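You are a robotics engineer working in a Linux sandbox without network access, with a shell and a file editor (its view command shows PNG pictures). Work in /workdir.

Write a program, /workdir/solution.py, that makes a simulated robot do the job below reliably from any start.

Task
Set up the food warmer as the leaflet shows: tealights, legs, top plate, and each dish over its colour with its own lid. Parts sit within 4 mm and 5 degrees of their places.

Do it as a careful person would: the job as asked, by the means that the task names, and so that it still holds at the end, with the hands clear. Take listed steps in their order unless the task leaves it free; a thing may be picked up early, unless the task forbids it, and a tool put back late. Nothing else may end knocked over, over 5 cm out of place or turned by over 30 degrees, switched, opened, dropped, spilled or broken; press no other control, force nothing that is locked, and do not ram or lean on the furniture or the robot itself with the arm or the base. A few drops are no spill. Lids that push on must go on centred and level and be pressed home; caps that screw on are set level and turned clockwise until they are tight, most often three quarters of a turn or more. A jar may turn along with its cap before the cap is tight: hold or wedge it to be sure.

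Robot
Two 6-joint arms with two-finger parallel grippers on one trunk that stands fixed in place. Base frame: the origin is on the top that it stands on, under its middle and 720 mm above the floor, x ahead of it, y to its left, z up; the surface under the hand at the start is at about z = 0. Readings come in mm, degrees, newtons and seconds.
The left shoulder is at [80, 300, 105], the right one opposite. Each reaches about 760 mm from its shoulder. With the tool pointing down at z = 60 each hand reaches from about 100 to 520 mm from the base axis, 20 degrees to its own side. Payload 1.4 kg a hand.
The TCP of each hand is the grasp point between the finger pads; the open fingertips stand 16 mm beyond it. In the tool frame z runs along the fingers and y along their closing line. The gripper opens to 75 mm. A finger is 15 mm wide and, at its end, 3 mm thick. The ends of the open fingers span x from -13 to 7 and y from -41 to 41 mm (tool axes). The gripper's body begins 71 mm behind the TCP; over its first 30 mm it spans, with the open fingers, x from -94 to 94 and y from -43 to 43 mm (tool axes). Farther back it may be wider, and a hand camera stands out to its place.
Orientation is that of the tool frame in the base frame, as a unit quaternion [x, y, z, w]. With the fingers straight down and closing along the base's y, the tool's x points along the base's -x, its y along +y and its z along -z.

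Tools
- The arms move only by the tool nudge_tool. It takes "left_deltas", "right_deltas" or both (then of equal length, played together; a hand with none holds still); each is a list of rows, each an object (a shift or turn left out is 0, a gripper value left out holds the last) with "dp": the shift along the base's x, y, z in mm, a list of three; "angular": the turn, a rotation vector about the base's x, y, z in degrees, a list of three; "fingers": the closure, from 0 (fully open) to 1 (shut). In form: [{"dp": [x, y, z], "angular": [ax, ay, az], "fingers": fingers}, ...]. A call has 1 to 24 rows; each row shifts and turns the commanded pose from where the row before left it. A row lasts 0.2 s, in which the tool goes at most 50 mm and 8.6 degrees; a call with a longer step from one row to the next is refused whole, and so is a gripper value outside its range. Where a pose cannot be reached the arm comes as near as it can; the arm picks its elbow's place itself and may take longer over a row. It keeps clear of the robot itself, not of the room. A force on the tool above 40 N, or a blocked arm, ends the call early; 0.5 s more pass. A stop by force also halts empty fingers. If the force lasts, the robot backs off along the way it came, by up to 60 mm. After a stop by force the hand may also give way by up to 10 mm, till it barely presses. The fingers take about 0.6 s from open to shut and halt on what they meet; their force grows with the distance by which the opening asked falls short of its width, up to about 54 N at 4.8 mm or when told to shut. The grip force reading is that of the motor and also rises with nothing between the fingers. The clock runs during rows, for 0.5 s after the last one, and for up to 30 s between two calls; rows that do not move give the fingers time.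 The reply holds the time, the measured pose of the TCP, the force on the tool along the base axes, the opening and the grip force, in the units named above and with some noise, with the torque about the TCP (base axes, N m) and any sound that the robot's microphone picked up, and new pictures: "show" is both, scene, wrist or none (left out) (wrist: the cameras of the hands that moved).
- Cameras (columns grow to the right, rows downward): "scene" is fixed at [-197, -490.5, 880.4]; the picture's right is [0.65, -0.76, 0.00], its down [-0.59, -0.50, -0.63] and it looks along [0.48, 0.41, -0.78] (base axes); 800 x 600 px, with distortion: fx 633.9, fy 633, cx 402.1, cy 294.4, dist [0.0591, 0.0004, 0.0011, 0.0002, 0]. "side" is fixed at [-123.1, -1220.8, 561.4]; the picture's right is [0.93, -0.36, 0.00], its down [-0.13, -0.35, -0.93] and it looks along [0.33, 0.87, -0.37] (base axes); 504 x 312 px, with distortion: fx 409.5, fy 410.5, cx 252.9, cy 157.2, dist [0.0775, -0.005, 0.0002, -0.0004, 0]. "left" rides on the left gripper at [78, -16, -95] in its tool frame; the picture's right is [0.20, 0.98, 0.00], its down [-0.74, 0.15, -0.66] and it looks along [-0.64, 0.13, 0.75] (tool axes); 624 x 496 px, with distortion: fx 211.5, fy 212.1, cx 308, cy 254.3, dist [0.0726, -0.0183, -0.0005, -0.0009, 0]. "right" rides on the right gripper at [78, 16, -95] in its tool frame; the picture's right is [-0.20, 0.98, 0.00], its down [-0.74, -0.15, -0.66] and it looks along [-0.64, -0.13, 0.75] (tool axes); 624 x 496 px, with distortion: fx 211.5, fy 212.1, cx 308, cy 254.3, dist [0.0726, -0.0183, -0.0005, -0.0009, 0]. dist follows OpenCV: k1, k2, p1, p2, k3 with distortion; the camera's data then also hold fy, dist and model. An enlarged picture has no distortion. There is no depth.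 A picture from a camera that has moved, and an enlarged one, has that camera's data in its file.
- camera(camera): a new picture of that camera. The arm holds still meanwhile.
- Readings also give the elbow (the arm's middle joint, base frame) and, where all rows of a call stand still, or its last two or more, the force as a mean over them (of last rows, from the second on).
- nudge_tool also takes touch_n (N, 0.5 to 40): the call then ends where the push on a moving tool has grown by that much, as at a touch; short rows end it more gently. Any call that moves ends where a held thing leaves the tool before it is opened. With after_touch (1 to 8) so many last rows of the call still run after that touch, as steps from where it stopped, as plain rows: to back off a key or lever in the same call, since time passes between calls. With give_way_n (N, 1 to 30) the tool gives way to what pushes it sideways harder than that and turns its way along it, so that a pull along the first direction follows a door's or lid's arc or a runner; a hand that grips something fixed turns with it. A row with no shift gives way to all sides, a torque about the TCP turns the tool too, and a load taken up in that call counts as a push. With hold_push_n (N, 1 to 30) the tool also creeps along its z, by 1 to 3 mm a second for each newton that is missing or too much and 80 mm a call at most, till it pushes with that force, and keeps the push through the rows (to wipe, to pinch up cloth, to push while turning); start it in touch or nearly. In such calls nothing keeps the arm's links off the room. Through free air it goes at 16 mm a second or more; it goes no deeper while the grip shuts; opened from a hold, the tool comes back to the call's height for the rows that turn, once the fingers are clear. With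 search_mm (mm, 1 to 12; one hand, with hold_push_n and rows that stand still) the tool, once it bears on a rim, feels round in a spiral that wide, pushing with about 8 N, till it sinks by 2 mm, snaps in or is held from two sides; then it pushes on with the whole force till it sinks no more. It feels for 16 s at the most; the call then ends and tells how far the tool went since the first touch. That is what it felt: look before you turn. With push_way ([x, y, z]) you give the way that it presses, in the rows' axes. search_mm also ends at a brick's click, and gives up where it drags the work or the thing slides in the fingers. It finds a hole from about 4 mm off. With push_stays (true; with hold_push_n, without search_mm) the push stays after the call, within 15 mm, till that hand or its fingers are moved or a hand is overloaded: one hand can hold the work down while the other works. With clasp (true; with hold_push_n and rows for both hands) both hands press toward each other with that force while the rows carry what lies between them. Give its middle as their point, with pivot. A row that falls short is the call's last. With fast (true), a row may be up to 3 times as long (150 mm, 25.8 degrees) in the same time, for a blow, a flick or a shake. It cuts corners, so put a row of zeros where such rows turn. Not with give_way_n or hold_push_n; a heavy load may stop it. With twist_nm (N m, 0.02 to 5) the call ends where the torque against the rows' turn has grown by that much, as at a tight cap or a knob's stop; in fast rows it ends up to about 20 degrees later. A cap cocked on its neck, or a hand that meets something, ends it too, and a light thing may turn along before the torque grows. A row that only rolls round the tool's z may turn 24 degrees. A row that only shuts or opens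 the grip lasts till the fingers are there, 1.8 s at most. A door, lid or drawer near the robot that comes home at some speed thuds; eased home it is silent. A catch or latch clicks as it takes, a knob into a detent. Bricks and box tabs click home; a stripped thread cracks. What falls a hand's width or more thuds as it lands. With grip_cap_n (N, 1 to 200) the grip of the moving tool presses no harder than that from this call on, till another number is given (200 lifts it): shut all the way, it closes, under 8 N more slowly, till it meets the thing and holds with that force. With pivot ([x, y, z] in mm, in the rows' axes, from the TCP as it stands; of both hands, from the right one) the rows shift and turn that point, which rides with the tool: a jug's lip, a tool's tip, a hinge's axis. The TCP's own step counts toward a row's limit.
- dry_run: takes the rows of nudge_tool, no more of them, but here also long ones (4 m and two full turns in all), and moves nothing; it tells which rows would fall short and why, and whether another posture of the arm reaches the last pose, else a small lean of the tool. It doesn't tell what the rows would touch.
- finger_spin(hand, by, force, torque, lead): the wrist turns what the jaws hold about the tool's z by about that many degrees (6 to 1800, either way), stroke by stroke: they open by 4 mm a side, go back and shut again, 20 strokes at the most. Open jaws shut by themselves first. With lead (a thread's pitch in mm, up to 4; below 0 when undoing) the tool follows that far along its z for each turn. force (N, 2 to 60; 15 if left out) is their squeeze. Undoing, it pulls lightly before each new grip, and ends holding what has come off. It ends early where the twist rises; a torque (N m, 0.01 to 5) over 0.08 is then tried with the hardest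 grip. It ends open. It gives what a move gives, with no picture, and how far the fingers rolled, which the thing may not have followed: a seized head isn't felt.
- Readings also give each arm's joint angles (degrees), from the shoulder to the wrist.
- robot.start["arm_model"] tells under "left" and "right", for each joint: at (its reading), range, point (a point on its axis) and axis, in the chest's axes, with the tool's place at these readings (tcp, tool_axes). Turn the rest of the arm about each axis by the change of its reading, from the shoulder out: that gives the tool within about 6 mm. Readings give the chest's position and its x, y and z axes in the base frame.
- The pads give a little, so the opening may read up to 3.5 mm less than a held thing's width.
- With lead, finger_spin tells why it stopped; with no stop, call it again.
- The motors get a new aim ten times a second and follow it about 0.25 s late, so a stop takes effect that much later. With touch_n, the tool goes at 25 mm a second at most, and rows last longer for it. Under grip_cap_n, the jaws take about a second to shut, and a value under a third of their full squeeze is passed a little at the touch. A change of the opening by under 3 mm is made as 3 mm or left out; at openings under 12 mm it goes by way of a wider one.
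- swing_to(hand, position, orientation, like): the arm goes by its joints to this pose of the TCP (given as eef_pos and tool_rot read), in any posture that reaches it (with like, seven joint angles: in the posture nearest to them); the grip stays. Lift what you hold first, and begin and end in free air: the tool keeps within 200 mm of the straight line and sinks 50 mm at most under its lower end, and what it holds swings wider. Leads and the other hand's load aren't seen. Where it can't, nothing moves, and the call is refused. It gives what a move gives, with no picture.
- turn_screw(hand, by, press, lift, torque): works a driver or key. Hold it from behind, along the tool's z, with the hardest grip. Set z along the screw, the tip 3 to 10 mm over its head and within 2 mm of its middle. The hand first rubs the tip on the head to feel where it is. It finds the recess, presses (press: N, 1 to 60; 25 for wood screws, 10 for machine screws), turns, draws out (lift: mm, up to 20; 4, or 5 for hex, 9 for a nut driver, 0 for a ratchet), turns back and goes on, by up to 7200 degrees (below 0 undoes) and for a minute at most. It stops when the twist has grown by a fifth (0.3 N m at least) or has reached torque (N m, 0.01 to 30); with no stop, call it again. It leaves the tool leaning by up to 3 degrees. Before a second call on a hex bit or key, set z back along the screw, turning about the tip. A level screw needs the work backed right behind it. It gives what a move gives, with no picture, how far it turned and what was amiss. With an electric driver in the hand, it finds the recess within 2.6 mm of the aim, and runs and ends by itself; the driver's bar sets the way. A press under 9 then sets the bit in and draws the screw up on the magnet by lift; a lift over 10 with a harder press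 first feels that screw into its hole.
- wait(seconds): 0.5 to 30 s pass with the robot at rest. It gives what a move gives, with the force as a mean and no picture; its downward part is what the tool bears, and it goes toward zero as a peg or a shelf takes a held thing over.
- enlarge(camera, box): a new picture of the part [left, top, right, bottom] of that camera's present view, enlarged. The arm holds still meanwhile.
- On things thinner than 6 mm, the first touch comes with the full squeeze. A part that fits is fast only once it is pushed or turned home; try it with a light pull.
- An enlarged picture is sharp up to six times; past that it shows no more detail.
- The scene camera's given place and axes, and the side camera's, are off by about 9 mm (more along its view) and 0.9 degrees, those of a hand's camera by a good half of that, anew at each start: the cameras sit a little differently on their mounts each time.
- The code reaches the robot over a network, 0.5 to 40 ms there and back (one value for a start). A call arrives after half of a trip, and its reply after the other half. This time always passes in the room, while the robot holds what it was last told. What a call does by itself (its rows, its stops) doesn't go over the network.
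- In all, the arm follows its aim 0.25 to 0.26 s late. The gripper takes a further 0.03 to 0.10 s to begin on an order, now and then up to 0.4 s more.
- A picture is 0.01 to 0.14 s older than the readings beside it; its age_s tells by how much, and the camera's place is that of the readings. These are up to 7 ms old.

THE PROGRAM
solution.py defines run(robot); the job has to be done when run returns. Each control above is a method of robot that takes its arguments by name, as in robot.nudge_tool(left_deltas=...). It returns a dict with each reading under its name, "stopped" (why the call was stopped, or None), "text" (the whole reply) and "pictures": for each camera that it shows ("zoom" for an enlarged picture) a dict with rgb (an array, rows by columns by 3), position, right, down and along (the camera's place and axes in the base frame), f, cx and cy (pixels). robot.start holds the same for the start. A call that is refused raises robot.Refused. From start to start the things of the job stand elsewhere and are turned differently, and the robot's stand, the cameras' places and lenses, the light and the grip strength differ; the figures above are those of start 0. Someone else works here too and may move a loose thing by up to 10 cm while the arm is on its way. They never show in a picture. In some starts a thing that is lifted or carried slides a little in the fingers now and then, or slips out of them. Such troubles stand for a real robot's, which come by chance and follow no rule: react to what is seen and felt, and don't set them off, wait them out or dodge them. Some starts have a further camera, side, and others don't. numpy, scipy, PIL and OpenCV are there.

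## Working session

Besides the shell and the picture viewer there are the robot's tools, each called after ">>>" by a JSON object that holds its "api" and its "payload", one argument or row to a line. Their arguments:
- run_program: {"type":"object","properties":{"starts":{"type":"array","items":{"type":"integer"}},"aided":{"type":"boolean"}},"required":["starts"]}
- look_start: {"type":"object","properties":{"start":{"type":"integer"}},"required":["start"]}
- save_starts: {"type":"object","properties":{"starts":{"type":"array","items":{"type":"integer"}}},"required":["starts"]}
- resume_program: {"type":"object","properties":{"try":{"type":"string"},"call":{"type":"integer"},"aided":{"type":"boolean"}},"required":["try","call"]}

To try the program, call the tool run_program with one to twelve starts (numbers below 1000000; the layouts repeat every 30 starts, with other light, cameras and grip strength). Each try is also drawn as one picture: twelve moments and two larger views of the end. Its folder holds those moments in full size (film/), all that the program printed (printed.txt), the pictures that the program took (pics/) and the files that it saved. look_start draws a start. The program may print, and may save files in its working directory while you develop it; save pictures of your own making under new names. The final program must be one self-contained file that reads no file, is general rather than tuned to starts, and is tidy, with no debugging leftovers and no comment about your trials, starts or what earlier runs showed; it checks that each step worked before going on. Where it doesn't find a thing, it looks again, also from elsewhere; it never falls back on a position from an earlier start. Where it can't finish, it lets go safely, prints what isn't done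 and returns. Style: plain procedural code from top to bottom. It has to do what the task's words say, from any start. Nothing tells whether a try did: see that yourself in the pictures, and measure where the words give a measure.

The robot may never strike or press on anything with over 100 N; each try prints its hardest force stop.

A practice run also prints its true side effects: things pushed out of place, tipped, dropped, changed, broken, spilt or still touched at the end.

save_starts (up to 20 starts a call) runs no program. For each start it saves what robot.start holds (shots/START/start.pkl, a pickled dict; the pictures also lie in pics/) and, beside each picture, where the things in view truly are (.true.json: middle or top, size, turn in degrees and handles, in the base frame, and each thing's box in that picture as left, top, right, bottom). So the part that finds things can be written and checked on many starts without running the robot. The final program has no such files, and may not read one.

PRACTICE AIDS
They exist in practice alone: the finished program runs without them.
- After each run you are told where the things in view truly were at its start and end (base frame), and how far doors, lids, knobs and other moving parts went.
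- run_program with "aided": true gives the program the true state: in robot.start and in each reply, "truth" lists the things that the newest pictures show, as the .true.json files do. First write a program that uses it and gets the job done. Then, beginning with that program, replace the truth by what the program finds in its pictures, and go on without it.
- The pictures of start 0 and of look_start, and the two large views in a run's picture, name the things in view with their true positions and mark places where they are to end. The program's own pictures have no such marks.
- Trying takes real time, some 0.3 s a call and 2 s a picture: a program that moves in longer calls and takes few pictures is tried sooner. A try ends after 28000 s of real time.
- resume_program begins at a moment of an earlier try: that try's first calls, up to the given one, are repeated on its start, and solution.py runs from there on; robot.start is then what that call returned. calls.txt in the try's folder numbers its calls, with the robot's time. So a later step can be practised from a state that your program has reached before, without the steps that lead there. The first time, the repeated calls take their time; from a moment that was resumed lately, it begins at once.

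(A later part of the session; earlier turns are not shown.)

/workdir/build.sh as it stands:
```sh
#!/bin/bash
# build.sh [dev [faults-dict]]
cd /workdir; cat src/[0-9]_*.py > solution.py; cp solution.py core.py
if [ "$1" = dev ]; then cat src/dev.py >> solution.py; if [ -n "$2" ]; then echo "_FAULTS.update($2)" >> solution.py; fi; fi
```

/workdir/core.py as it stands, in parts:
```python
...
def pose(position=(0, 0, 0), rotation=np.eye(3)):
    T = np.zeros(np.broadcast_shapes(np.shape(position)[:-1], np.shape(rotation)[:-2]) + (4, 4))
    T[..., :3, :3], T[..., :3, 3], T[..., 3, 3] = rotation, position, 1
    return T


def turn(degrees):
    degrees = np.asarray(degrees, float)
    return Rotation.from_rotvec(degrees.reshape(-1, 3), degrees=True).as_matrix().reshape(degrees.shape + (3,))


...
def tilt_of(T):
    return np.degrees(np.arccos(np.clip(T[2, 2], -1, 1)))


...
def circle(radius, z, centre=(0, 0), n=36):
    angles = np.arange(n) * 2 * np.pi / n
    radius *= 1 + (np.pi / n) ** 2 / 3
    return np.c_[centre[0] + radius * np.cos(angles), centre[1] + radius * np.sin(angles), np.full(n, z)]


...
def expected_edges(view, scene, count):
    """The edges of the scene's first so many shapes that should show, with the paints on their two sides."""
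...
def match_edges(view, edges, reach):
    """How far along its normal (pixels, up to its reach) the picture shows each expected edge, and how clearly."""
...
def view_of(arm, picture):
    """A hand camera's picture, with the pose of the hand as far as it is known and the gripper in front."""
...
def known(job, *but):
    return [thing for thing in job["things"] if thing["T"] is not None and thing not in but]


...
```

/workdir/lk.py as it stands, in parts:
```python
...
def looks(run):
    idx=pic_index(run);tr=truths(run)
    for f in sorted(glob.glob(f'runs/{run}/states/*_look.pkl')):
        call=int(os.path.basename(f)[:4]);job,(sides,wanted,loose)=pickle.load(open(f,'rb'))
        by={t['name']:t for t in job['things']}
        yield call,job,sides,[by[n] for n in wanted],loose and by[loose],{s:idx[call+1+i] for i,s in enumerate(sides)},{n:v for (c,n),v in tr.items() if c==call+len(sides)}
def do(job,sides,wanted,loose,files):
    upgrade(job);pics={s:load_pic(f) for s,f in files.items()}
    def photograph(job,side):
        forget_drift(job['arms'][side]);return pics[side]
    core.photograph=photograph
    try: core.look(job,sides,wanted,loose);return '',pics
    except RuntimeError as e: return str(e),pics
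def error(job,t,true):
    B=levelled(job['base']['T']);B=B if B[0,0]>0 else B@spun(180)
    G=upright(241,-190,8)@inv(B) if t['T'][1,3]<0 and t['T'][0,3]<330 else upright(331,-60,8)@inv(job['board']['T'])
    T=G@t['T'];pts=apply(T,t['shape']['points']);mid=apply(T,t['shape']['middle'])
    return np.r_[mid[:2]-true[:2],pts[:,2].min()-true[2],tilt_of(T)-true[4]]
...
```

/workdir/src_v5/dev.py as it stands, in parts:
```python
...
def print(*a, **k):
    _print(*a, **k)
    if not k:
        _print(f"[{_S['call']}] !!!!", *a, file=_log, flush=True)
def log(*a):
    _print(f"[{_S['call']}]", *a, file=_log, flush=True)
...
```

View /workdir/tmp/c.png

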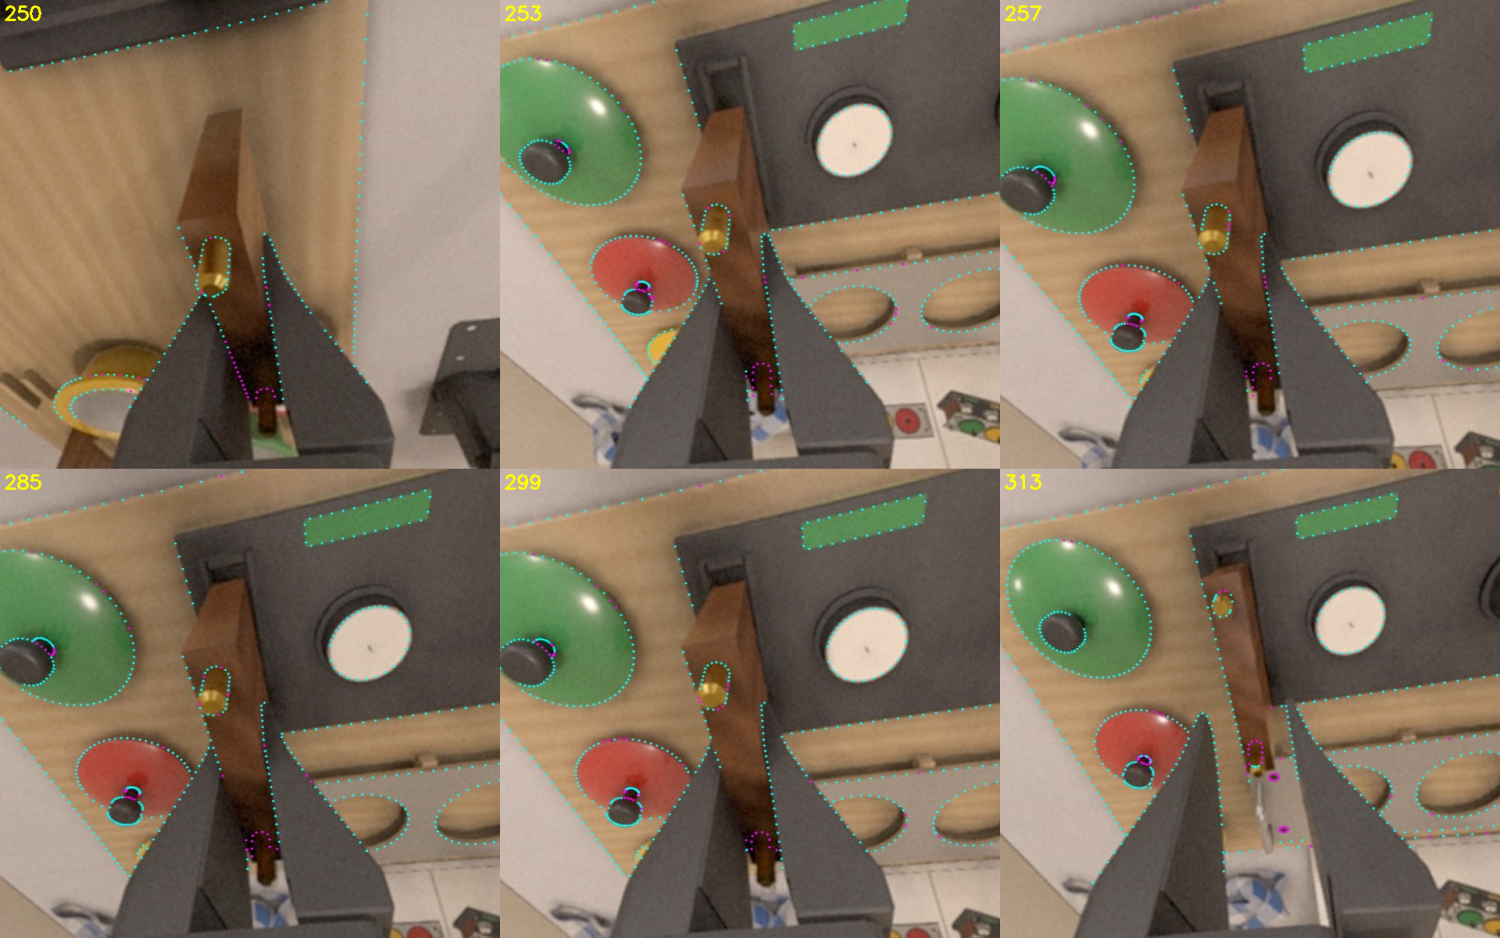

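```bash
cd /workdir && cat t11.py lk.py t33.py; sed -n 60,150p src/1_models.py; sed -n 250,410p src/2_vision.py
```

```text
import sys,glob,pickle;from fake import *
def state(run,call=9999):
    f=[f for f in sorted(glob.glob(f'runs/{run}/states/*.pkl')) if int(f.split('/')[-1][:4])<=call][-1]
    job,extra=pickle.load(open(f,'rb'));return job,extra
def by(job,n): return next(t for t in job['things'] if t['name']==n)
if __name__=='__main__':
  for run in ('016_start4','016_start8','016_start10','016_start5'):
    job,_=state(run,200 if run[-1]=='5' else 205);t=by(job,'leg 2');t['T']=t['home'];print(run,t['T'][:3,3],yaw_of(t['T']),job['board']['T'][:3,3],*[a['errors'][:9] for a in job['arms'].values()])
    seat=seat_of(job,t)
    for side in SIDES:
        arm=job['arms'][side]
        for lean,grip in grips_on('leg'):
            o=levelled(t['T'])@spins_of('leg')@grip;s=seat@spins_of('leg')@grip;f,r=hand_points(arm,32)
            if lean<25 and side=='left': print('  ',side,lean,'take',merit(job,arm,t,o,54),'spare',spare_at(arm,o),spare_at(arm,raised(o,54)),'roomf',room_around(job,known(job,t),apply(o,f),False),'r',room_around(job,known(job,t),apply(o,r)),'leaf',gap_to_leaflet(job,apply(o,r)).min(-1))
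    for spot in free_spots(job,t): print('   spot',spot[:2,3],[round(best_grip(job,s,t,t['T'],spot)[0],1) for s in SIDES],[round(best_grip(job,s,t,spot,seat)[0],1) for s in SIDES])
"""Replays recorded looks with the present code."""
import sys,glob,json,pickle,time,os,re,cv2,numpy as np,core
from core import *
np.set_printoptions(precision=1,suppress=True,linewidth=220)
def pic_index(run):
    calls=[int(l.split()[0]) for l in open(f'runs/{run}/calls.txt') if 'camera' in l]
    files=[f for f in sorted(glob.glob(f'runs/{run}/pics/*.png'),key=lambda f:int(os.path.basename(f).split('_')[0])) if int(os.path.basename(f).split('_')[0])>0]
    return dict(zip(calls,files))
def load_pic(f):
    p={k:np.array(v) if isinstance(v,list) else v for k,v in json.load(open(f[:-3]+'json')).items()};p['rgb']=cv2.imread(f)[...,::-1].copy();return p
def truths(run):
    out={}
    for l in open(f'runs/{run}/log.txt'):
        m=re.match(r'\[(\d+)\] +look (.*?) \[.*TRUE \[(.*?), (.*?)\] foot (\S+) yaw (\S+) tilt (\d+)',l)
        if m: out[int(m.group(1)),m.group(2)]=[float(v) for v in m.groups()[2:]]
    return out
def upgrade(job):
    for t in job['things']:
        t['shape']=shape_of(t['kind'],t['colour']);t.setdefault('placed',False);t.setdefault('alarms',0);t.setdefault('failed_grips',[])
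        t.setdefault('along',t['offset'][1] if 'offset' in t and t['kind']!='lid' else t['rests_on'][0]['offset'][1] if t['kind']=='lid' and 'rests_on' in t else 0)
        if 'rests_on' in t and t['T'] is not None and not holders(job,t) and norm(gap(seat_of(job,t),t['T'])[:3])<10: t['placed']=True
def looks(run):
    idx=pic_index(run);tr=truths(run)
    for f in sorted(glob.glob(f'runs/{run}/states/*_look.pkl')):
        call=int(os.path.basename(f)[:4]);job,(sides,wanted,loose)=pickle.load(open(f,'rb'))
        by={t['name']:t for t in job['things']}
        yield call,job,sides,[by[n] for n in wanted],loose and by[loose],{s:idx[call+1+i] for i,s in enumerate(sides)},{n:v for (c,n),v in tr.items() if c==call+len(sides)}
def do(job,sides,wanted,loose,files):
    upgrade(job);pics={s:load_pic(f) for s,f in files.items()}
    def photograph(job,side):
        forget_drift(job['arms'][side]);return pics[side]
    core.photograph=photograph
    try: core.look(job,sides,wanted,loose);return '',pics
    except RuntimeError as e: return str(e),pics
def error(job,t,true):
    B=levelled(job['base']['T']);B=B if B[0,0]>0 else B@spun(180)
    G=upright(241,-190,8)@inv(B) if t['T'][1,3]<0 and t['T'][0,3]<330 else upright(331,-60,8)@inv(job['board']['T'])
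    T=G@t['T'];pts=apply(T,t['shape']['points']);mid=apply(T,t['shape']['middle'])
    return np.r_[mid[:2]-true[:2],pts[:,2].min()-true[2],tilt_of(T)-true[4]]
if __name__=='__main__':
    kind,mode=sys.argv[1:3];E=[];t0=time.time()
    for pat in sys.argv[3:]:
      for d in sorted(glob.glob(f'runs/{pat}')):
        run=os.path.basename(d)
        for call,job,sides,wanted,loose,files,tr in looks(run):
            held=job['arms'][sides[0]]['held'];t={'held':held,'loose':loose,'pick':wanted[0] if wanted and not held and not loose else None}[mode]
            if not t or kind not in(t['kind'],'all') or t['name'] not in tr: continue
            before=dict(t);msg,_=do(job,sides,wanted,loose,files);e=error(job,t,np.array(tr[t['name']]));E.append(e)
            if norm(e[:3])>3.5 or abs(e[3])>3.5 or msg or not t['seen']: print(run,call+len(sides),t['name'],e,t['seen'],msg)
    E=np.array(E);print(len(E),'mean',E.mean(0),'sd',E.std(0).round(2).tolist(),f'{time.time()-t0:.0f}s')
import re,glob,os,sys,numpy as np
from collections import defaultdict
S=defaultdict(list)
for d in sorted(sum([glob.glob('runs/'+p+'*') for p in sys.argv[1:]],[])):
    if not os.path.exists(d+'/log.txt'): continue
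    L=open(d+'/log.txt').read().split('\n');cur=None;where=''
    for l in L:
        m=re.match(r'\[(\d+)\] PUT_DOWN (.*?) (seat|spot)',l)
        if m: where=m.group(3)
        m=re.match(r'\[(\d+)\] LET_GO (.*?) \[',l)
        if m: cur=m.group(2);sup=[];continue
        if cur:
            m=re.match(r'\[(\d+)\] +refit (.*?) slack \S+ support (\S+)',l)
            if m and m.group(2)==cur: sup.append(float(m.group(3)))
            m=re.match(r'\[(\d+)\] +look (.*?) \[.*?(tilt \d+)? cpu',l)
            if m and m.group(2)==cur:
                k=[w for w in('tealight','leg','plate','dish','lid') if w in cur][0]
                S[k,where].append((sup[0] if sup else -1,sup,d[5:],m.group(1),m.group(3)));cur=None
for k,v in sorted(S.items()):
    a=np.array([x[0] for x in v]);print(k,len(a),np.percentile(a,[0,5,25,50]).round(2))
    for x in sorted(v)[:4]: print('    ',x[1:])

def raised(T, height):
    return pose(np.multiply.outer(height, (0, 0, 1))) @ T


def spun(angles):
    return pose(rotation=turn(np.multiply.outer(angles, (0, 0, 1))))


def gap(goal, T):
    """The step that takes T to goal."""
    rotation = Rotation.from_matrix(goal[:3, :3] @ T[:3, :3].T)
    return np.r_[goal[:3, 3] - T[:3, 3], rotation.as_rotvec(degrees=True)]


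# ---------------------------------------------------------------------------------------------------- meshes

# For each paint its usual colour, and how far its brightness and its two colour balances stray from that.
PAINTS = {
    "table": ((160, 146, 136), (0.25, 0.08, 0.10)), "wood": ((155, 119, 77), (0.22, 0.07, 0.11)),
    "black": ((47, 41, 37), (0.28, 0.12, 0.16)), "steel": ((127, 111, 92), (0.20, 0.07, 0.09)),
    "walnut": ((78, 46, 25), (0.22, 0.14, 0.22)), "brass": ((125, 84, 22), (0.25, 0.14, 0.35)),
    "wax": ((190, 170, 143), (0.17, 0.07, 0.11)), "glaze": ((132, 119, 102), (0.30, 0.10, 0.16)),
    "red": ((145, 47, 36), (0.28, 0.42, 0.20)), "yellow": ((180, 130, 30), (0.25, 0.12, 0.45)),
    "green": ((56, 95, 45), (0.28, 0.28, 0.25)), "finger": ((52, 47, 44), (0.28, 0.12, 0.16)),
    "foil": ((110, 88, 62), (1, 1, 1)), "unknown": ((128, 128, 128), (1, 1, 1)),
}
PAINT_ID = {name: i for i, name in enumerate(PAINTS)}
UNSURE = [PAINT_ID["foil"], PAINT_ID["unknown"]]
GLOSSY = [PAINT_ID["black"], PAINT_ID["walnut"], PAINT_ID["steel"]]


def circle(radius, z, centre=(0, 0), n=36):
    angles = np.arange(n) * 2 * np.pi / n
    radius *= 1 + (np.pi / n) ** 2 / 3
    return np.c_[centre[0] + radius * np.cos(angles), centre[1] + radius * np.sin(angles), np.full(n, z)]


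def rectangle(x0, x1, y0, y1, z):
    return np.array([(x0, y0, z), (x1, y0, z), (x1, y1, z), (x0, y1, z)], float)


def loft(rings, paints):
    """A skin over anticlockwise rings of points, listed from the bottom up, as points, faces and their paints."""
    n = len(rings[0])
    faces, face_paints = [], []
    for level in range(len(rings) - 1):
        for i in range(n):
            a, b = level * n + i, level * n + (i + 1) % n
            faces += [(a, b, b + n), (a, b + n, a + n)]
            face_paints += [PAINT_ID[paints if isinstance(paints, str) else paints[level]]] * 2
    return np.vstack(rings), np.array(faces), np.array(face_paints)


def lathe(profile, paints, centre=(0, 0), n=36):
    return loft([circle(radius, z, centre, n) for radius, z in profile], paints)


def solid(rings, paint):
    bottom, top = (np.tile(rings[i].mean(axis=0), (len(rings[i]), 1)) for i in (0, -1))
    return loft([bottom] + rings + [top], paint)


def box(x0, x1, y0, y1, z0, z1, paint):
    return solid([rectangle(x0, x1, y0, y1, z) for z in (z0, z1)], paint)


def sheet(border, holes, paint):
    """A flat piece with round holes."""
    points = np.vstack([border] + holes)
    faces = Delaunay(points[:, :2]).simplices
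    ring_of = np.concatenate([np.full(len(ring), i) for i, ring in enumerate([border] + holes)])[faces]
    faces = faces[(ring_of.min(axis=1) == 0) | (ring_of.min(axis=1) != ring_of.max(axis=1))]
    return points, faces, np.full(len(faces), PAINT_ID[paint])


def mesh(*pieces):
    """Joins pieces into one shape that knows its edges and the faces beside each."""
    offsets = np.cumsum([0] + [len(piece[0]) for piece in pieces])
    points, merged = np.unique(np.vstack([piece[0] for piece in pieces]).round(4) + 0.0, axis=0, return_inverse=True)
    faces = merged.ravel()[np.vstack([piece[1] + offset for piece, offset in zip(pieces, offsets)])]
    normals = np.cross(points[faces[:, 1]] - points[faces[:, 0]], points[faces[:, 2]] - points[faces[:, 0]])
    real = norm(normals, axis=1) > 1e-6
    beside = {}
    for i, face in enumerate(faces[real]):
        for k in range(3):
            beside.setdefault(tuple(sorted((face[k], face[k - 1]))), []).append(i)
    middle = (points.min(axis=0) + points.max(axis=0)) / 2
    return {"points": points, "faces": faces[real], "normals": normals[real],
            "paints": np.concatenate([piece[2] for piece in pieces])[real],
            "edges": np.array(list(beside)), "beside": np.array([(pair[0], pair[-1]) for pair in beside.values()]),


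def new_thing(name, kind, colour=None):
    return {"name": name, "kind": kind, "colour": colour, "shape": shape_of(kind, colour), "T": None,
            "seen": False, "placed": False, "failed_grips": [], "alarms": 0}


def foot_of(thing, T):
    """The height of the thing's lowest point if it is at T."""
    return apply(T, thing["shape"]["points"])[:, 2].min()


def own_paint(thing):
    return PAINT_ID[OWN_PAINT.get(thing["kind"], thing["colour"])]


def ground_map(views, likenesses, z):
    """The likeness that the views give to each cell of the level plane at z. The nearest ones count most."""
    total, weights = np.full(GROUND.shape[:2], 0.007), np.full(GROUND.shape[:2], 0.05)
    for view, like in zip(views, likenesses):
        points = apply(inv(view["tool"] @ view["mount"]), np.dstack([GROUND, np.full(GROUND.shape[:2], z)]))
        pixels = project(view["lens"], points)
        weight = sample(view["free"], pixels) * (300 / np.maximum(norm(points, axis=-1), 150)) ** 4
        total += weight * sample(like, pixels)
        weights += weight
    return (total / weights).astype(np.float32)


def guesses(views, thing, floor):
    """Poses at which the pictures' colours speak for such a thing standing on a floor that high, best first."""
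    kind, template = thing["kind"], TEMPLATES[thing["kind"]]
    likenesses = [likeness(view, own_paint(thing)) for view in views]
    maps = {z: ground_map(views, likenesses, floor + z) for z in {entry[1] for entry in template}}
    yaws = [0] if kind in ROUND else range(-30, 31, 2) if kind == "board" else range(-90, 90, 5)
    half = int((thing["shape"]["radius"] + max(entry[3][1] for entry in template)) / CELL) + 2
    x, y = np.mgrid[-half:half + 1, -half:half + 1] * CELL
    scores = np.zeros((len(yaws),) + GROUND.shape[:2], np.float32)
    for score, yaw in zip(scores, np.radians(yaws)):
        u, v = x * np.cos(yaw) + y * np.sin(yaw), y * np.cos(yaw) - x * np.sin(yaw)
        for weight, z, (mid_x, mid_y, half_x, half_y), (near, far) in template:
            distance = distance_to_rectangle(u - mid_x, v - mid_y, half_x, half_y)
            band = ((distance >= near) & (distance <= far)).astype(np.float32)
            score += weight / band.sum() * cv2.filter2D(maps[z], -1, band, borderType=cv2.BORDER_CONSTANT)
    best = scores.max(axis=0)
    peaks = np.argwhere((best == cv2.dilate(best, np.ones((9, 9)))) & (best > min(0.2, best.max() / 2)))
    peaks = sorted(map(tuple, peaks), key=lambda peak: -best[peak])
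    return [upright(*GROUND[peak], floor, yaws[scores[(slice(None),) + peak].argmax()]) for peak in peaks]


def behind(view, things):
    """The view, with these things hiding whatever lies behind them."""
    to_camera = inv(view["tool"] @ view["mount"])
    return dict(view, in_front=view["in_front"] + [(thing["shape"], to_camera @ thing["T"]) for thing in things])


def refit(views, thing, others, T, doubt):
    """Fits one thing alone, from T on, with the cameras and the other things held still: its support and pose."""
    steady = [dict(behind(view, others), expected=view["tool"]) for view in views]
    reaches = (24, 16) * int(doubt[2, 2] > 20) + (12, 8, 5, 3, 2)
    poses, _, shown, support = fit(steady, np.eye(6 * len(views)) * 0.002, [dict(thing, T=T, doubt=doubt)], reaches)
    return support[0] if shown[0] > 5 else 0, poses[-1]


def near_board(things, places):
    """Which places lie on the board or on the table around it, short of the leaflet."""
    near = np.ones(np.shape(places)[:-1], bool)
    for T in [thing["T"] for thing in things if thing["kind"] == "board"]:
        u, v = np.moveaxis((places - T[:2, 3]) @ T[:2, :2], -1, 0)
        near &= (distance_to_rectangle(u, v, *BOARD_HALF) < 120) & (u < BOARD_HALF[0] + 25)
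    return near


def find(views, thing, others, floor):
    """Looks all over the views for the thing standing on a floor that high: its support and pose."""
    tries = [(0, None)]
    for T in guesses(views, thing, floor):
        taken = any(other["kind"] == thing["kind"] and other["colour"] == thing["colour"] and
                    norm(other["T"][:2, 3] - T[:2, 3]) < 28 for other in others)
        if near_board(others, T[:2, 3]) and not taken and len(tries) < 4 and tries[-1][0] < 0.7:
            tries.append(refit(views, thing, others, T, doubt_for(thing["kind"], ROUGH)))
    return max(tries, key=lambda entry: entry[0])


def unexplained(view, paint, others):
    """For each pixel how much more it is like that paint than like what should show there, and the depth of that."""
    height, width = view["free"].shape
    grid = np.dstack(np.meshgrid(np.arange(1.5, width + 2, 4), np.arange(1.5, height + 2, 4)))
    camera, rays = view["tool"] @ view["mount"], rays_of(view["lens"], grid)
    depth, _, paints = trace(behind(view, others)["in_front"], rays)
    ways = rays @ camera[:3, :3].T
    near = near_board(others, camera[:2, 3] + ways[:, :2] * camera[2, 3] / np.maximum(-ways[:, 2:], 1e-3))
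    depth, paints, near = (layer.reshape(grid.shape[:2]).repeat(4, axis=0).repeat(4, axis=1)[:height, :width]
                           for layer in (depth, paints, near))
    evidence = likeness(view, paint) - np.maximum(likeness(view, paints, 1.6 * SHADOW), 0.3)
    evidence = cv2.GaussianBlur(evidence.clip(-0.2, near), (0, 0), 1.2) * view["free"]
    return np.dstack([evidence, cv2.dilate(depth, np.ones((9, 9)))]).astype(np.float32)


def coverage(views, evidence, skin, poses):
    """For each pose, how well the points of a part's skin that would show fall on pixels that speak for it."""
    total = 0
    for view, layers in zip(views, evidence):
        local = inv(view["tool"] @ view["mount"]) @ poses
        points = apply(local, skin[0])
        distance = norm(points, axis=-1)
        facing = np.sum(points * (points - apply(local, skin[0] + skin[1])), axis=-1) / distance / (distance + 200)
        speaks, depth = np.moveaxis(sample(layers, project(view["lens"], points)), -1, 0)
        total = total + np.sum(speaks * np.maximum(facing, 0) * (points[..., 2] < depth + 3), axis=1)
    return total


def wild_guesses(views, thing, others):
    """Poses at which the pictures' colours speak for such a thing lying in any way, found by hill climbing."""
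    shape, paint = thing["shape"], own_paint(thing)
    chance = np.random.default_rng(0)
    area = np.cumsum(norm(shape["normals"], axis=1) * (shape["paints"] == paint))
    faces = np.searchsorted(area, (np.arange(80) + 0.5) / 80 * area[-1])
    points = np.einsum("nk,nkc->nc", chance.dirichlet((1, 1, 1), 80), shape["points"][shape["faces"][faces]])
    middle = points.mean(axis=0)
    skin = points - middle, shape["normals"][faces] / norm(shape["normals"][faces], axis=1, keepdims=True)
    evidence = [unexplained(view, paint, others) for view in views]
    heights = np.arange(15, 140, 15)
    maps = np.array([cv2.GaussianBlur(ground_map(views, [layers[..., 0].clip(0) for layers in evidence], z), (0, 0),
                                      shape["radius"] / 3 / CELL) for z in heights])
    best = maps.max(axis=0) * near_board(others, GROUND)
    peaks = np.argwhere((best == cv2.dilate(best, np.ones((13, 13)))) & (best >= best.max() / 3))
    peaks = peaks[np.argsort(-best[tuple(peaks.T)])[:6]].repeat(80, axis=0)
    levels = heights[maps[:, peaks[:, 0], peaks[:, 1]].argmax(axis=0)]
    poses = pose(np.c_[GROUND[tuple(peaks.T)], levels], Rotation.random(len(peaks), chance).as_matrix())
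    for count, stride in zip(np.geomspace(240, 12, 24).astype(int), np.geomspace(1, 0.07, 24)):
        steps = chance.normal(size=(480 // len(poses) + 2, len(poses), 6)) * stride * (12, 12, 12, 25, 25, 25)
        steps[0] = 0
        trials = shifted(poses, steps)
        scores = coverage(views, evidence, skin, trials.reshape(-1, 4, 4)).reshape(steps.shape[:2])
        kept = np.argsort(-scores.max(axis=0))[:count]
        poses = trials[scores.argmax(axis=0)[kept], kept]
    distinct = []
    for T in poses:
        if all(norm(T[:3, 3] - other[:3, 3]) > 15 or abs(T[:3, 2] @ other[:3, 2]) < 0.9 for other in distinct):
            distinct.append(T)
    either_way_up = [T @ pose(rotation=turn((flip, 0, 0))) @ pose(-middle) for T in distinct[:3] for flip in (0, 180)]
    return [T for T in either_way_up if tilt_of(T) < 130]


def read_marks(views, base):
    """Turns the base's frame so that its marks lie at -x, and notes their colours bay by bay."""
    height = base["T"][2, 3] + BASE_TOP
    maps = {colour: ground_map(views, [likeness(view, PAINT_ID[colour]) for view in views], height)
            for colour in COLOURS}
    for T in (base["T"], base["T"] @ upright(0, 0, 0, 180)):
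        marks = []
        for y in BAYS:
            points = apply(T, [(MARK_X + dx, y + dy, 0) for dx in (-2, 0, 2) for dy in range(-18, 19, 4)])
            cells = (points[None, :, :2] - GROUND[0, 0])[..., ::-1] / CELL
            marks += [colour for colour in COLOURS if sample(maps[colour], cells).mean() > 0.3]
        if sorted(marks) == sorted(COLOURS):
            base.update(T=T, colour=marks, shape=shape_of("base", marks))
            return True
    return False
```

```bash
cd /workdir && ./build.sh && cat > t35.py <<'EOF'
"""Held/loose leg looks: errors against the truth, from a perturbed start too."""
import sys;from lk import *
import lk
mode=sys.argv[1];pert=float(sys.argv[2]);E=[];t0=time.time();rng=np.random.default_rng(0)
for pat in sys.argv[3:]:
  for d in sorted(glob.glob(f'runs/{pat}')):
    run=os.path.basename(d)
    if not os.path.exists(d+'/log.txt'): continue
    for call,job,sides,wanted,loose,files,tr in looks(run):
        held=job['arms'][sides[0]]['held'];t={'held':held,'loose':loose}[mode]
        if not t or t['kind']!='leg' or t['name'] not in tr: continue
        if pert and held:
            arm=job['arms'][sides[0]]
            arm['in_hand']=pose((rng.normal()*pert/2,0,abs(rng.normal())*pert),turn((0,rng.normal()*pert,0)))@arm['in_hand']
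        sup=[];orig=core.refit
        def refit(*a):
            r=orig(*a)
            if a[1] is t: sup.append(r[0])
            return r
        core.refit=refit
        msg,_=do(job,sides,wanted,loose,files);core.refit=orig
        e=error(job,t,np.array(tr[t['name']]));E.append(np.r_[e,max(sup),len(sup)])
        if norm(e[:3])>3.5 or abs(e[3])>2.2 or msg or not t['seen']: print(run,call+len(sides),t['name'],e,np.round(sup,2).tolist(),t['seen'],msg)
E=np.array(E);print(len(E),'mean',E.mean(0).round(2).tolist(),'sd',E.std(0).round(2).tolist(),'sup pct',np.percentile(E[:,4],[0,5,25,50]).round(2).tolist(),f'{time.time()-t0:.0f}s')
EOF
(python3 t35.py held 0 '025*' '023*' > tmp/a.txt 2>&1 &  python3 t35.py held 3 '025*' '023*' > tmp/b.txt 2>&1; wait); tail -25 tmp/a.txt; wc -l tmp/b.txt; tail -1 tmp/b.txt
```

```text
025_start52 253 leg 1 [-0.6 -1.  -0.6 -3. ] [0.1, 0.71, 0.34, 0.74] True 
025_start52 271 leg 1 [-1.  -1.1 -0.6 -3.1] [0.65, 0.55, 0.61, 0.62] True 
025_start52 285 leg 1 [-1.9 -0.7  0.  -2.5] [0.7, 0.61, 0.61, 0.63] True 
025_start52 299 leg 1 [-1.5 -0.9  0.3 -3.7] [0.7, 0.72, 0.63, 0.66] True 
025_start52 467 leg 1 [ 0.6 -0.4  1.6  2.4] [0.28, 0.4, 0.32, 0.63] True 
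025_start52 491 leg 1 [11.   9.7 52.5 -7. ] [0.71, 0.67, 0.72, 0.69] True 
025_start55 283 leg 1 [-1.2  0.3  0.3 -2.2] [0.31, 0.75, 0.35, 0.79] True 
025_start55 286 leg 1 [-1.6  0.4  0.4 -2.5] [0.79, 0.77, 0.8, 0.8] True 
023_start31 213 leg 2 [ 2.3  1.6 -9.4  4.7] [0.65, 0.87, 0.71, 0.67] True 
023_start31 233 leg 2 [ 1.4  3.8 -5.7  3.7] [0.48, 0.06, 0.57, 0.67] True 
023_start31 237 leg 2 [ 0.7  2.6  0.1 -2.9] [0.81] True 
023_start31 296 leg 1 [-1.  -0.3 -8.1  2.8] [0.71, 0.85, 0.76, 0.76] True 
023_start31 300 leg 1 [-1.5  1.3 -0.5 -3.1] [0.89] True 
023_start31 313 leg 1 [-1.5  2.  -1.2 -2.8] [0.84] True 
023_start37 226 leg 1 [-0.9  1.3  5.8 -1.6] [0.58, 0.55, 0.58, 0.62] True 
023_start37 242 leg 1 [-1.6  0.7  5.6 -2.6] [0.58, 0.46, 0.59, 0.61] True 
023_start39 245 leg 1 [-12.6  -1.1  32.2 -17.4] [0.07, 0.09, 0.34, 0.34] False 
171 mean [0.16, 0.32, 0.72, -0.24, 0.73, 3.5] sd [1.51, 1.23, 4.9, 1.81, 0.09, 1.11] sup pct [0.34, 0.61, 0.67, 0.72] 119s
50 tmp/b.txt
171 mean [0.24, 0.25, -0.97, 0.41, 0.73, 3.55] sd [1.57, 1.52, 5.25, 2.13, 0.1, 1.06] sup pct [0.35, 0.59, 0.67, 0.72] 119s
```

```bash
cd /workdir && cp -r src src_v6pre && sed -i 's/(size > 600) \& (slant/(size > 1100) \& (slant/' src/2_vision.py && ./build.sh && (python3 t35.py held 0 '025*' '023*' > tmp/a.txt 2>&1 &  python3 t35.py held 3 '025*' '023*' > tmp/b.txt 2>&1; wait); tail -25 tmp/a.txt; wc -l tmp/b.txt; tail -1 tmp/b.txt
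```

```text
025_start52 467 leg 1 [ 0.4 -0.9  1.5  2.2] [0.26, 0.44, 0.36, 0.71] True 
025_start52 491 leg 1 [10.5  9.6 52.8 -7.5] [0.6, 0.55, 0.58, 0.58] True 
025_start62 200 leg 2 [1.  0.9 2.2 2.6] [0.36, 0.62, 0.6, 0.62] True 
023_start31 300 leg 1 [-0.8  0.5 -0.9 -2.3] [0.82] True 
023_start37 226 leg 1 [-0.5  1.9  4.9 -0.6] [0.73, 0.74, 0.73, 0.73] True 
023_start37 242 leg 1 [-1.1  1.4  4.3 -1.7] [0.74, 0.68, 0.72, 0.74] True 
023_start39 245 leg 1 [-3.1  1.   5.8  0.8] [0.07, 0.21, 0.31, 0.69] True 
171 mean [0.4, 0.25, 0.71, 0.05, 0.78, 2.67] sd [0.96, 0.96, 4.12, 0.82, 0.09, 1.47] sup pct [0.51, 0.62, 0.74, 0.8] 123s
10 tmp/b.txt
171 mean [0.57, 0.17, 0.01, 0.01, 0.78, 3.18] sd [1.06, 0.95, 4.0, 0.73, 0.09, 1.19] sup pct [0.42, 0.61, 0.74, 0.81] 125s
```

```bash
cd /workdir && cat tmp/b.txt && cat > lv.py <<'EOF'
"""lv.py box cols run:call ... : overlays of replayed looks with the present code."""
import sys;from lk import *
def overlay(job, side, picture, k=2):
    arm = job["arms"][side]; view = view_of(arm, picture); cam = view["tool"] @ view["mount"]
    things = known(job)
    e = expected_edges(view, [(t["shape"], inv(cam) @ t["T"]) for t in things] + view["in_front"], len(things) + 1)
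    im = cv2.resize((255 * (view["rgb"] / 255.) ** 0.7).astype(np.uint8), None, fx=k, fy=k, interpolation=cv2.INTER_CUBIC)
    if e is not None:
        off, cl = match_edges(view, e, np.full(len(e["index"]), 3.0))
        for p, o, c in zip(e["pixels"], off, cl):
            cv2.circle(im, (int((p[0] + .5) * k * 8 - 4), int((p[1] + .5) * k * 8 - 4)), 10, (0, 255, 255) if c > .3 and abs(o) < 1.2 else (255, 0, 255), -1, cv2.LINE_AA, 3)
    return im
if __name__=='__main__':
    x0,y0,x1,y1=map(int,sys.argv[1].split(','));cols=int(sys.argv[2]);ims=[]
    for a in sys.argv[3:]:
        run,c=a.split(':')
        for call,job,sides,wanted,loose,files,tr in looks(run):
            if call+len(sides)==int(c):
                msg,pics=do(job,sides,wanted,loose,files)
                im=overlay(job,sides[0],pics[sides[0]])[y0:y1,x0:x1].copy();cv2.putText(im,a,(4,20),0,.6,(255,255,0),2);ims.append(im)
    while len(ims)%cols: ims.append(0*ims[0])
    cv2.imwrite('tmp/c.png',np.vstack([np.hstack(ims[i:i+cols]) for i in range(0,len(ims),cols)])[...,::-1])
EOF
python3 lv.py 400,230,800,800 4 025_start52:285 023_start37:226 023_start39:245 025_start62:200 025_start52:467 023_start31:300 025_start55:286 025_start52:250
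```

```text
025_start52 467 leg 1 [ 0.9 -0.7 12.2 -1.2] [0.24, 0.42, 0.37, 0.36] False 
025_start52 491 leg 1 [11.7  8.6 48.2 -7. ] [0.57, 0.21, 0.57, 0.58] True 
025_start55 248 leg 2 [ 1.8  0.2 -3.1  0.7] [0.75, 0.45, 0.76, 0.75] True 
025_start55 283 leg 1 [-1.8 -1.4  4.9  1.7] [0.82] True 
025_start57 248 leg 2 [ 2.6  1.5 -2.9 -0.9] [0.81] True 
025_start60 285 leg 2 [ 1.2 -0.3 -4.2  0.6] [0.6, 0.22, 0.59, 0.58] True 
023_start17 255 leg 1 [ 2.7 -1.2 -6.   0. ] [0.74, 0.65, 0.75, 0.81] True 
023_start26 240 leg 2 [ 2.1  1.  -3.   0.5] [0.81] True 
023_start42 240 leg 2 [ 1.  -1.5 -4.7  0.1] [0.25, 0.15, 0.61, 0.67] True 
171 mean [0.57, 0.17, 0.01, 0.01, 0.78, 3.18] sd [1.06, 0.95, 4.0, 0.73, 0.09, 1.19] sup pct [0.42, 0.61, 0.74, 0.81] 125s
```

View /workdir/tmp/c.png

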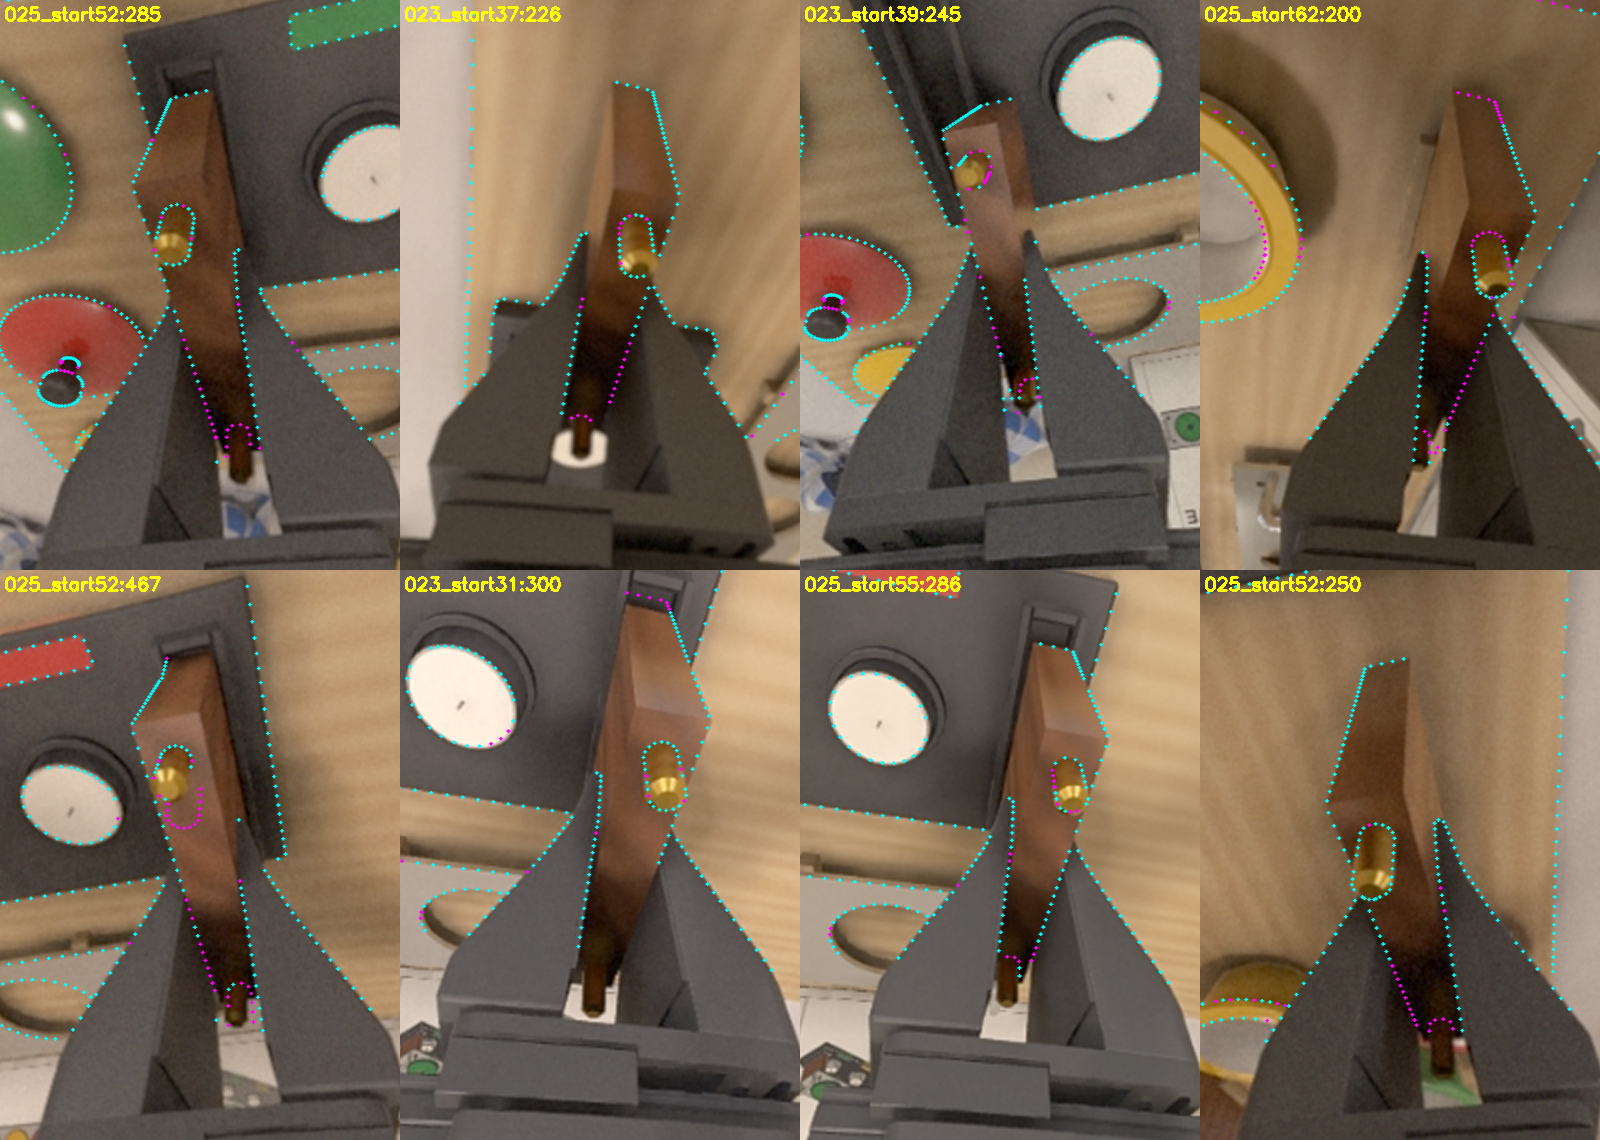

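```bash
cd /workdir && (python3 t35.py loose 0 '025*' '023*' '022*' > tmp/a.txt 2>&1 &  python3 t35.py loose 0 '024*' '020*' > tmp/b.txt 2>&1; wait); cat tmp/a.txt tmp/b.txt; python3 - <<'EOF'
import sys; sys.path.insert(0,'/workdir')
import os; os.chdir('/workdir')
from lk import *
import glob
for d in sorted(glob.glob('runs/02[0-5]*')):
    if not os.path.exists(d+'/log.txt'): continue
    run=os.path.basename(d)
    for call,job,sides,wanted,loose,files,tr in looks(run):
        if loose and loose['kind']=='leg' and loose['name'] in tr and tr[loose['name']][4]>2:
            sup=[];orig=core.refit
            def refit(*a):
                r=orig(*a)
                if a[1] is loose: sup.append((round(r[0],2),round(tilt_of(r[1]),1)))
                return r
            core.refit=refit
            do(job,sides,wanted,loose,files);core.refit=orig
            print(run,call+1,tr[loose['name']],loose['T'][:3,3],round(tilt_of(loose['T']),1),sup)
EOF
```

```text
025_start52 475 leg 1 [ 1.1 -0.5 -3.   3.1] [0.64, 0.71, 0.9] True 
025_start52 479 leg 1 [-0.7  0.8 -3.6  5.1] [0.57, 0.67, 0.89] True 
025_start52 483 leg 1 [ 0.4 -0.1 -3.1  3.6] [0.89] True 
025_start61 225 leg 2 [0.  1.1 0.1 0.6] [0.54, 0.54, 0.53] False the leg 2 isn't where it was
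023_start31 222 leg 2 [ 1.6  2.5 -7.5  3.5] [0.62, 0.6, 0.71] True 
023_start31 226 leg 2 [ 1.3  2.9 -7.3  3.4] [0.52, 0.52, 0.62] False the leg 2 isn't where it was
023_start31 331 leg 1 [ 0.3  0.6 -0.9  0.8] [0.31, 0.37, 0.64] False the leg 1 isn't where it was
023_start37 326 leg 2 [0.6 0.2 0.3 0.3] [0.52, 0.53, 0.59] False the leg 2 isn't where it was
023_start39 265 leg 1 [ -1.4 -17.   35.7   3.7] [0.23, 0.25, 0.48] False the leg 1 isn't where it was
97 mean [0.21, 0.09, -0.09, 0.76, 0.8, 1.87] sd [0.57, 1.84, 3.85, 0.86, 0.14, 0.99] sup pct [0.48, 0.59, 0.65, 0.89] 63s
024_start52 251 leg 1 [ 0.3  0.6 23.5  0.2] [0.23, 0.24, 0.57] False the leg 1 isn't where it was
82 mean [0.1, 0.18, 0.13, 0.55, 0.8, 1.83] sd [0.51, 0.46, 2.61, 0.34, 0.14, 0.99] sup pct [0.57, 0.59, 0.65, 0.88] 62s
023_start31 331 [240.0, -32.0, 22.0, -90.0, 8.0] [243.6 -30.5  28. ] 8.8 [(np.float64(0.31), np.float64(1.1)), (np.float64(0.37), np.float64(2.6)), (np.float64(0.64), np.float64(8.8))]
025_start52 313 [241.0, -348.0, 22.0, -89.0, 8.0] [ 244.9 -352.1   24.1] 7.0 [(np.float64(0.6), np.float64(2.6)), (np.float64(0.84), np.float64(7.0)), (np.float64(0.94), np.float64(7.5))]
```

```bash
cd /workdir && python3 lv.py 400,130,800,700 4 025_start61:225 023_start37:326 023_start31:331 024_start52:251 025_start52:313 025_start52:377 025_start52:236 023_start31:226
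```

```text
(no output)
```

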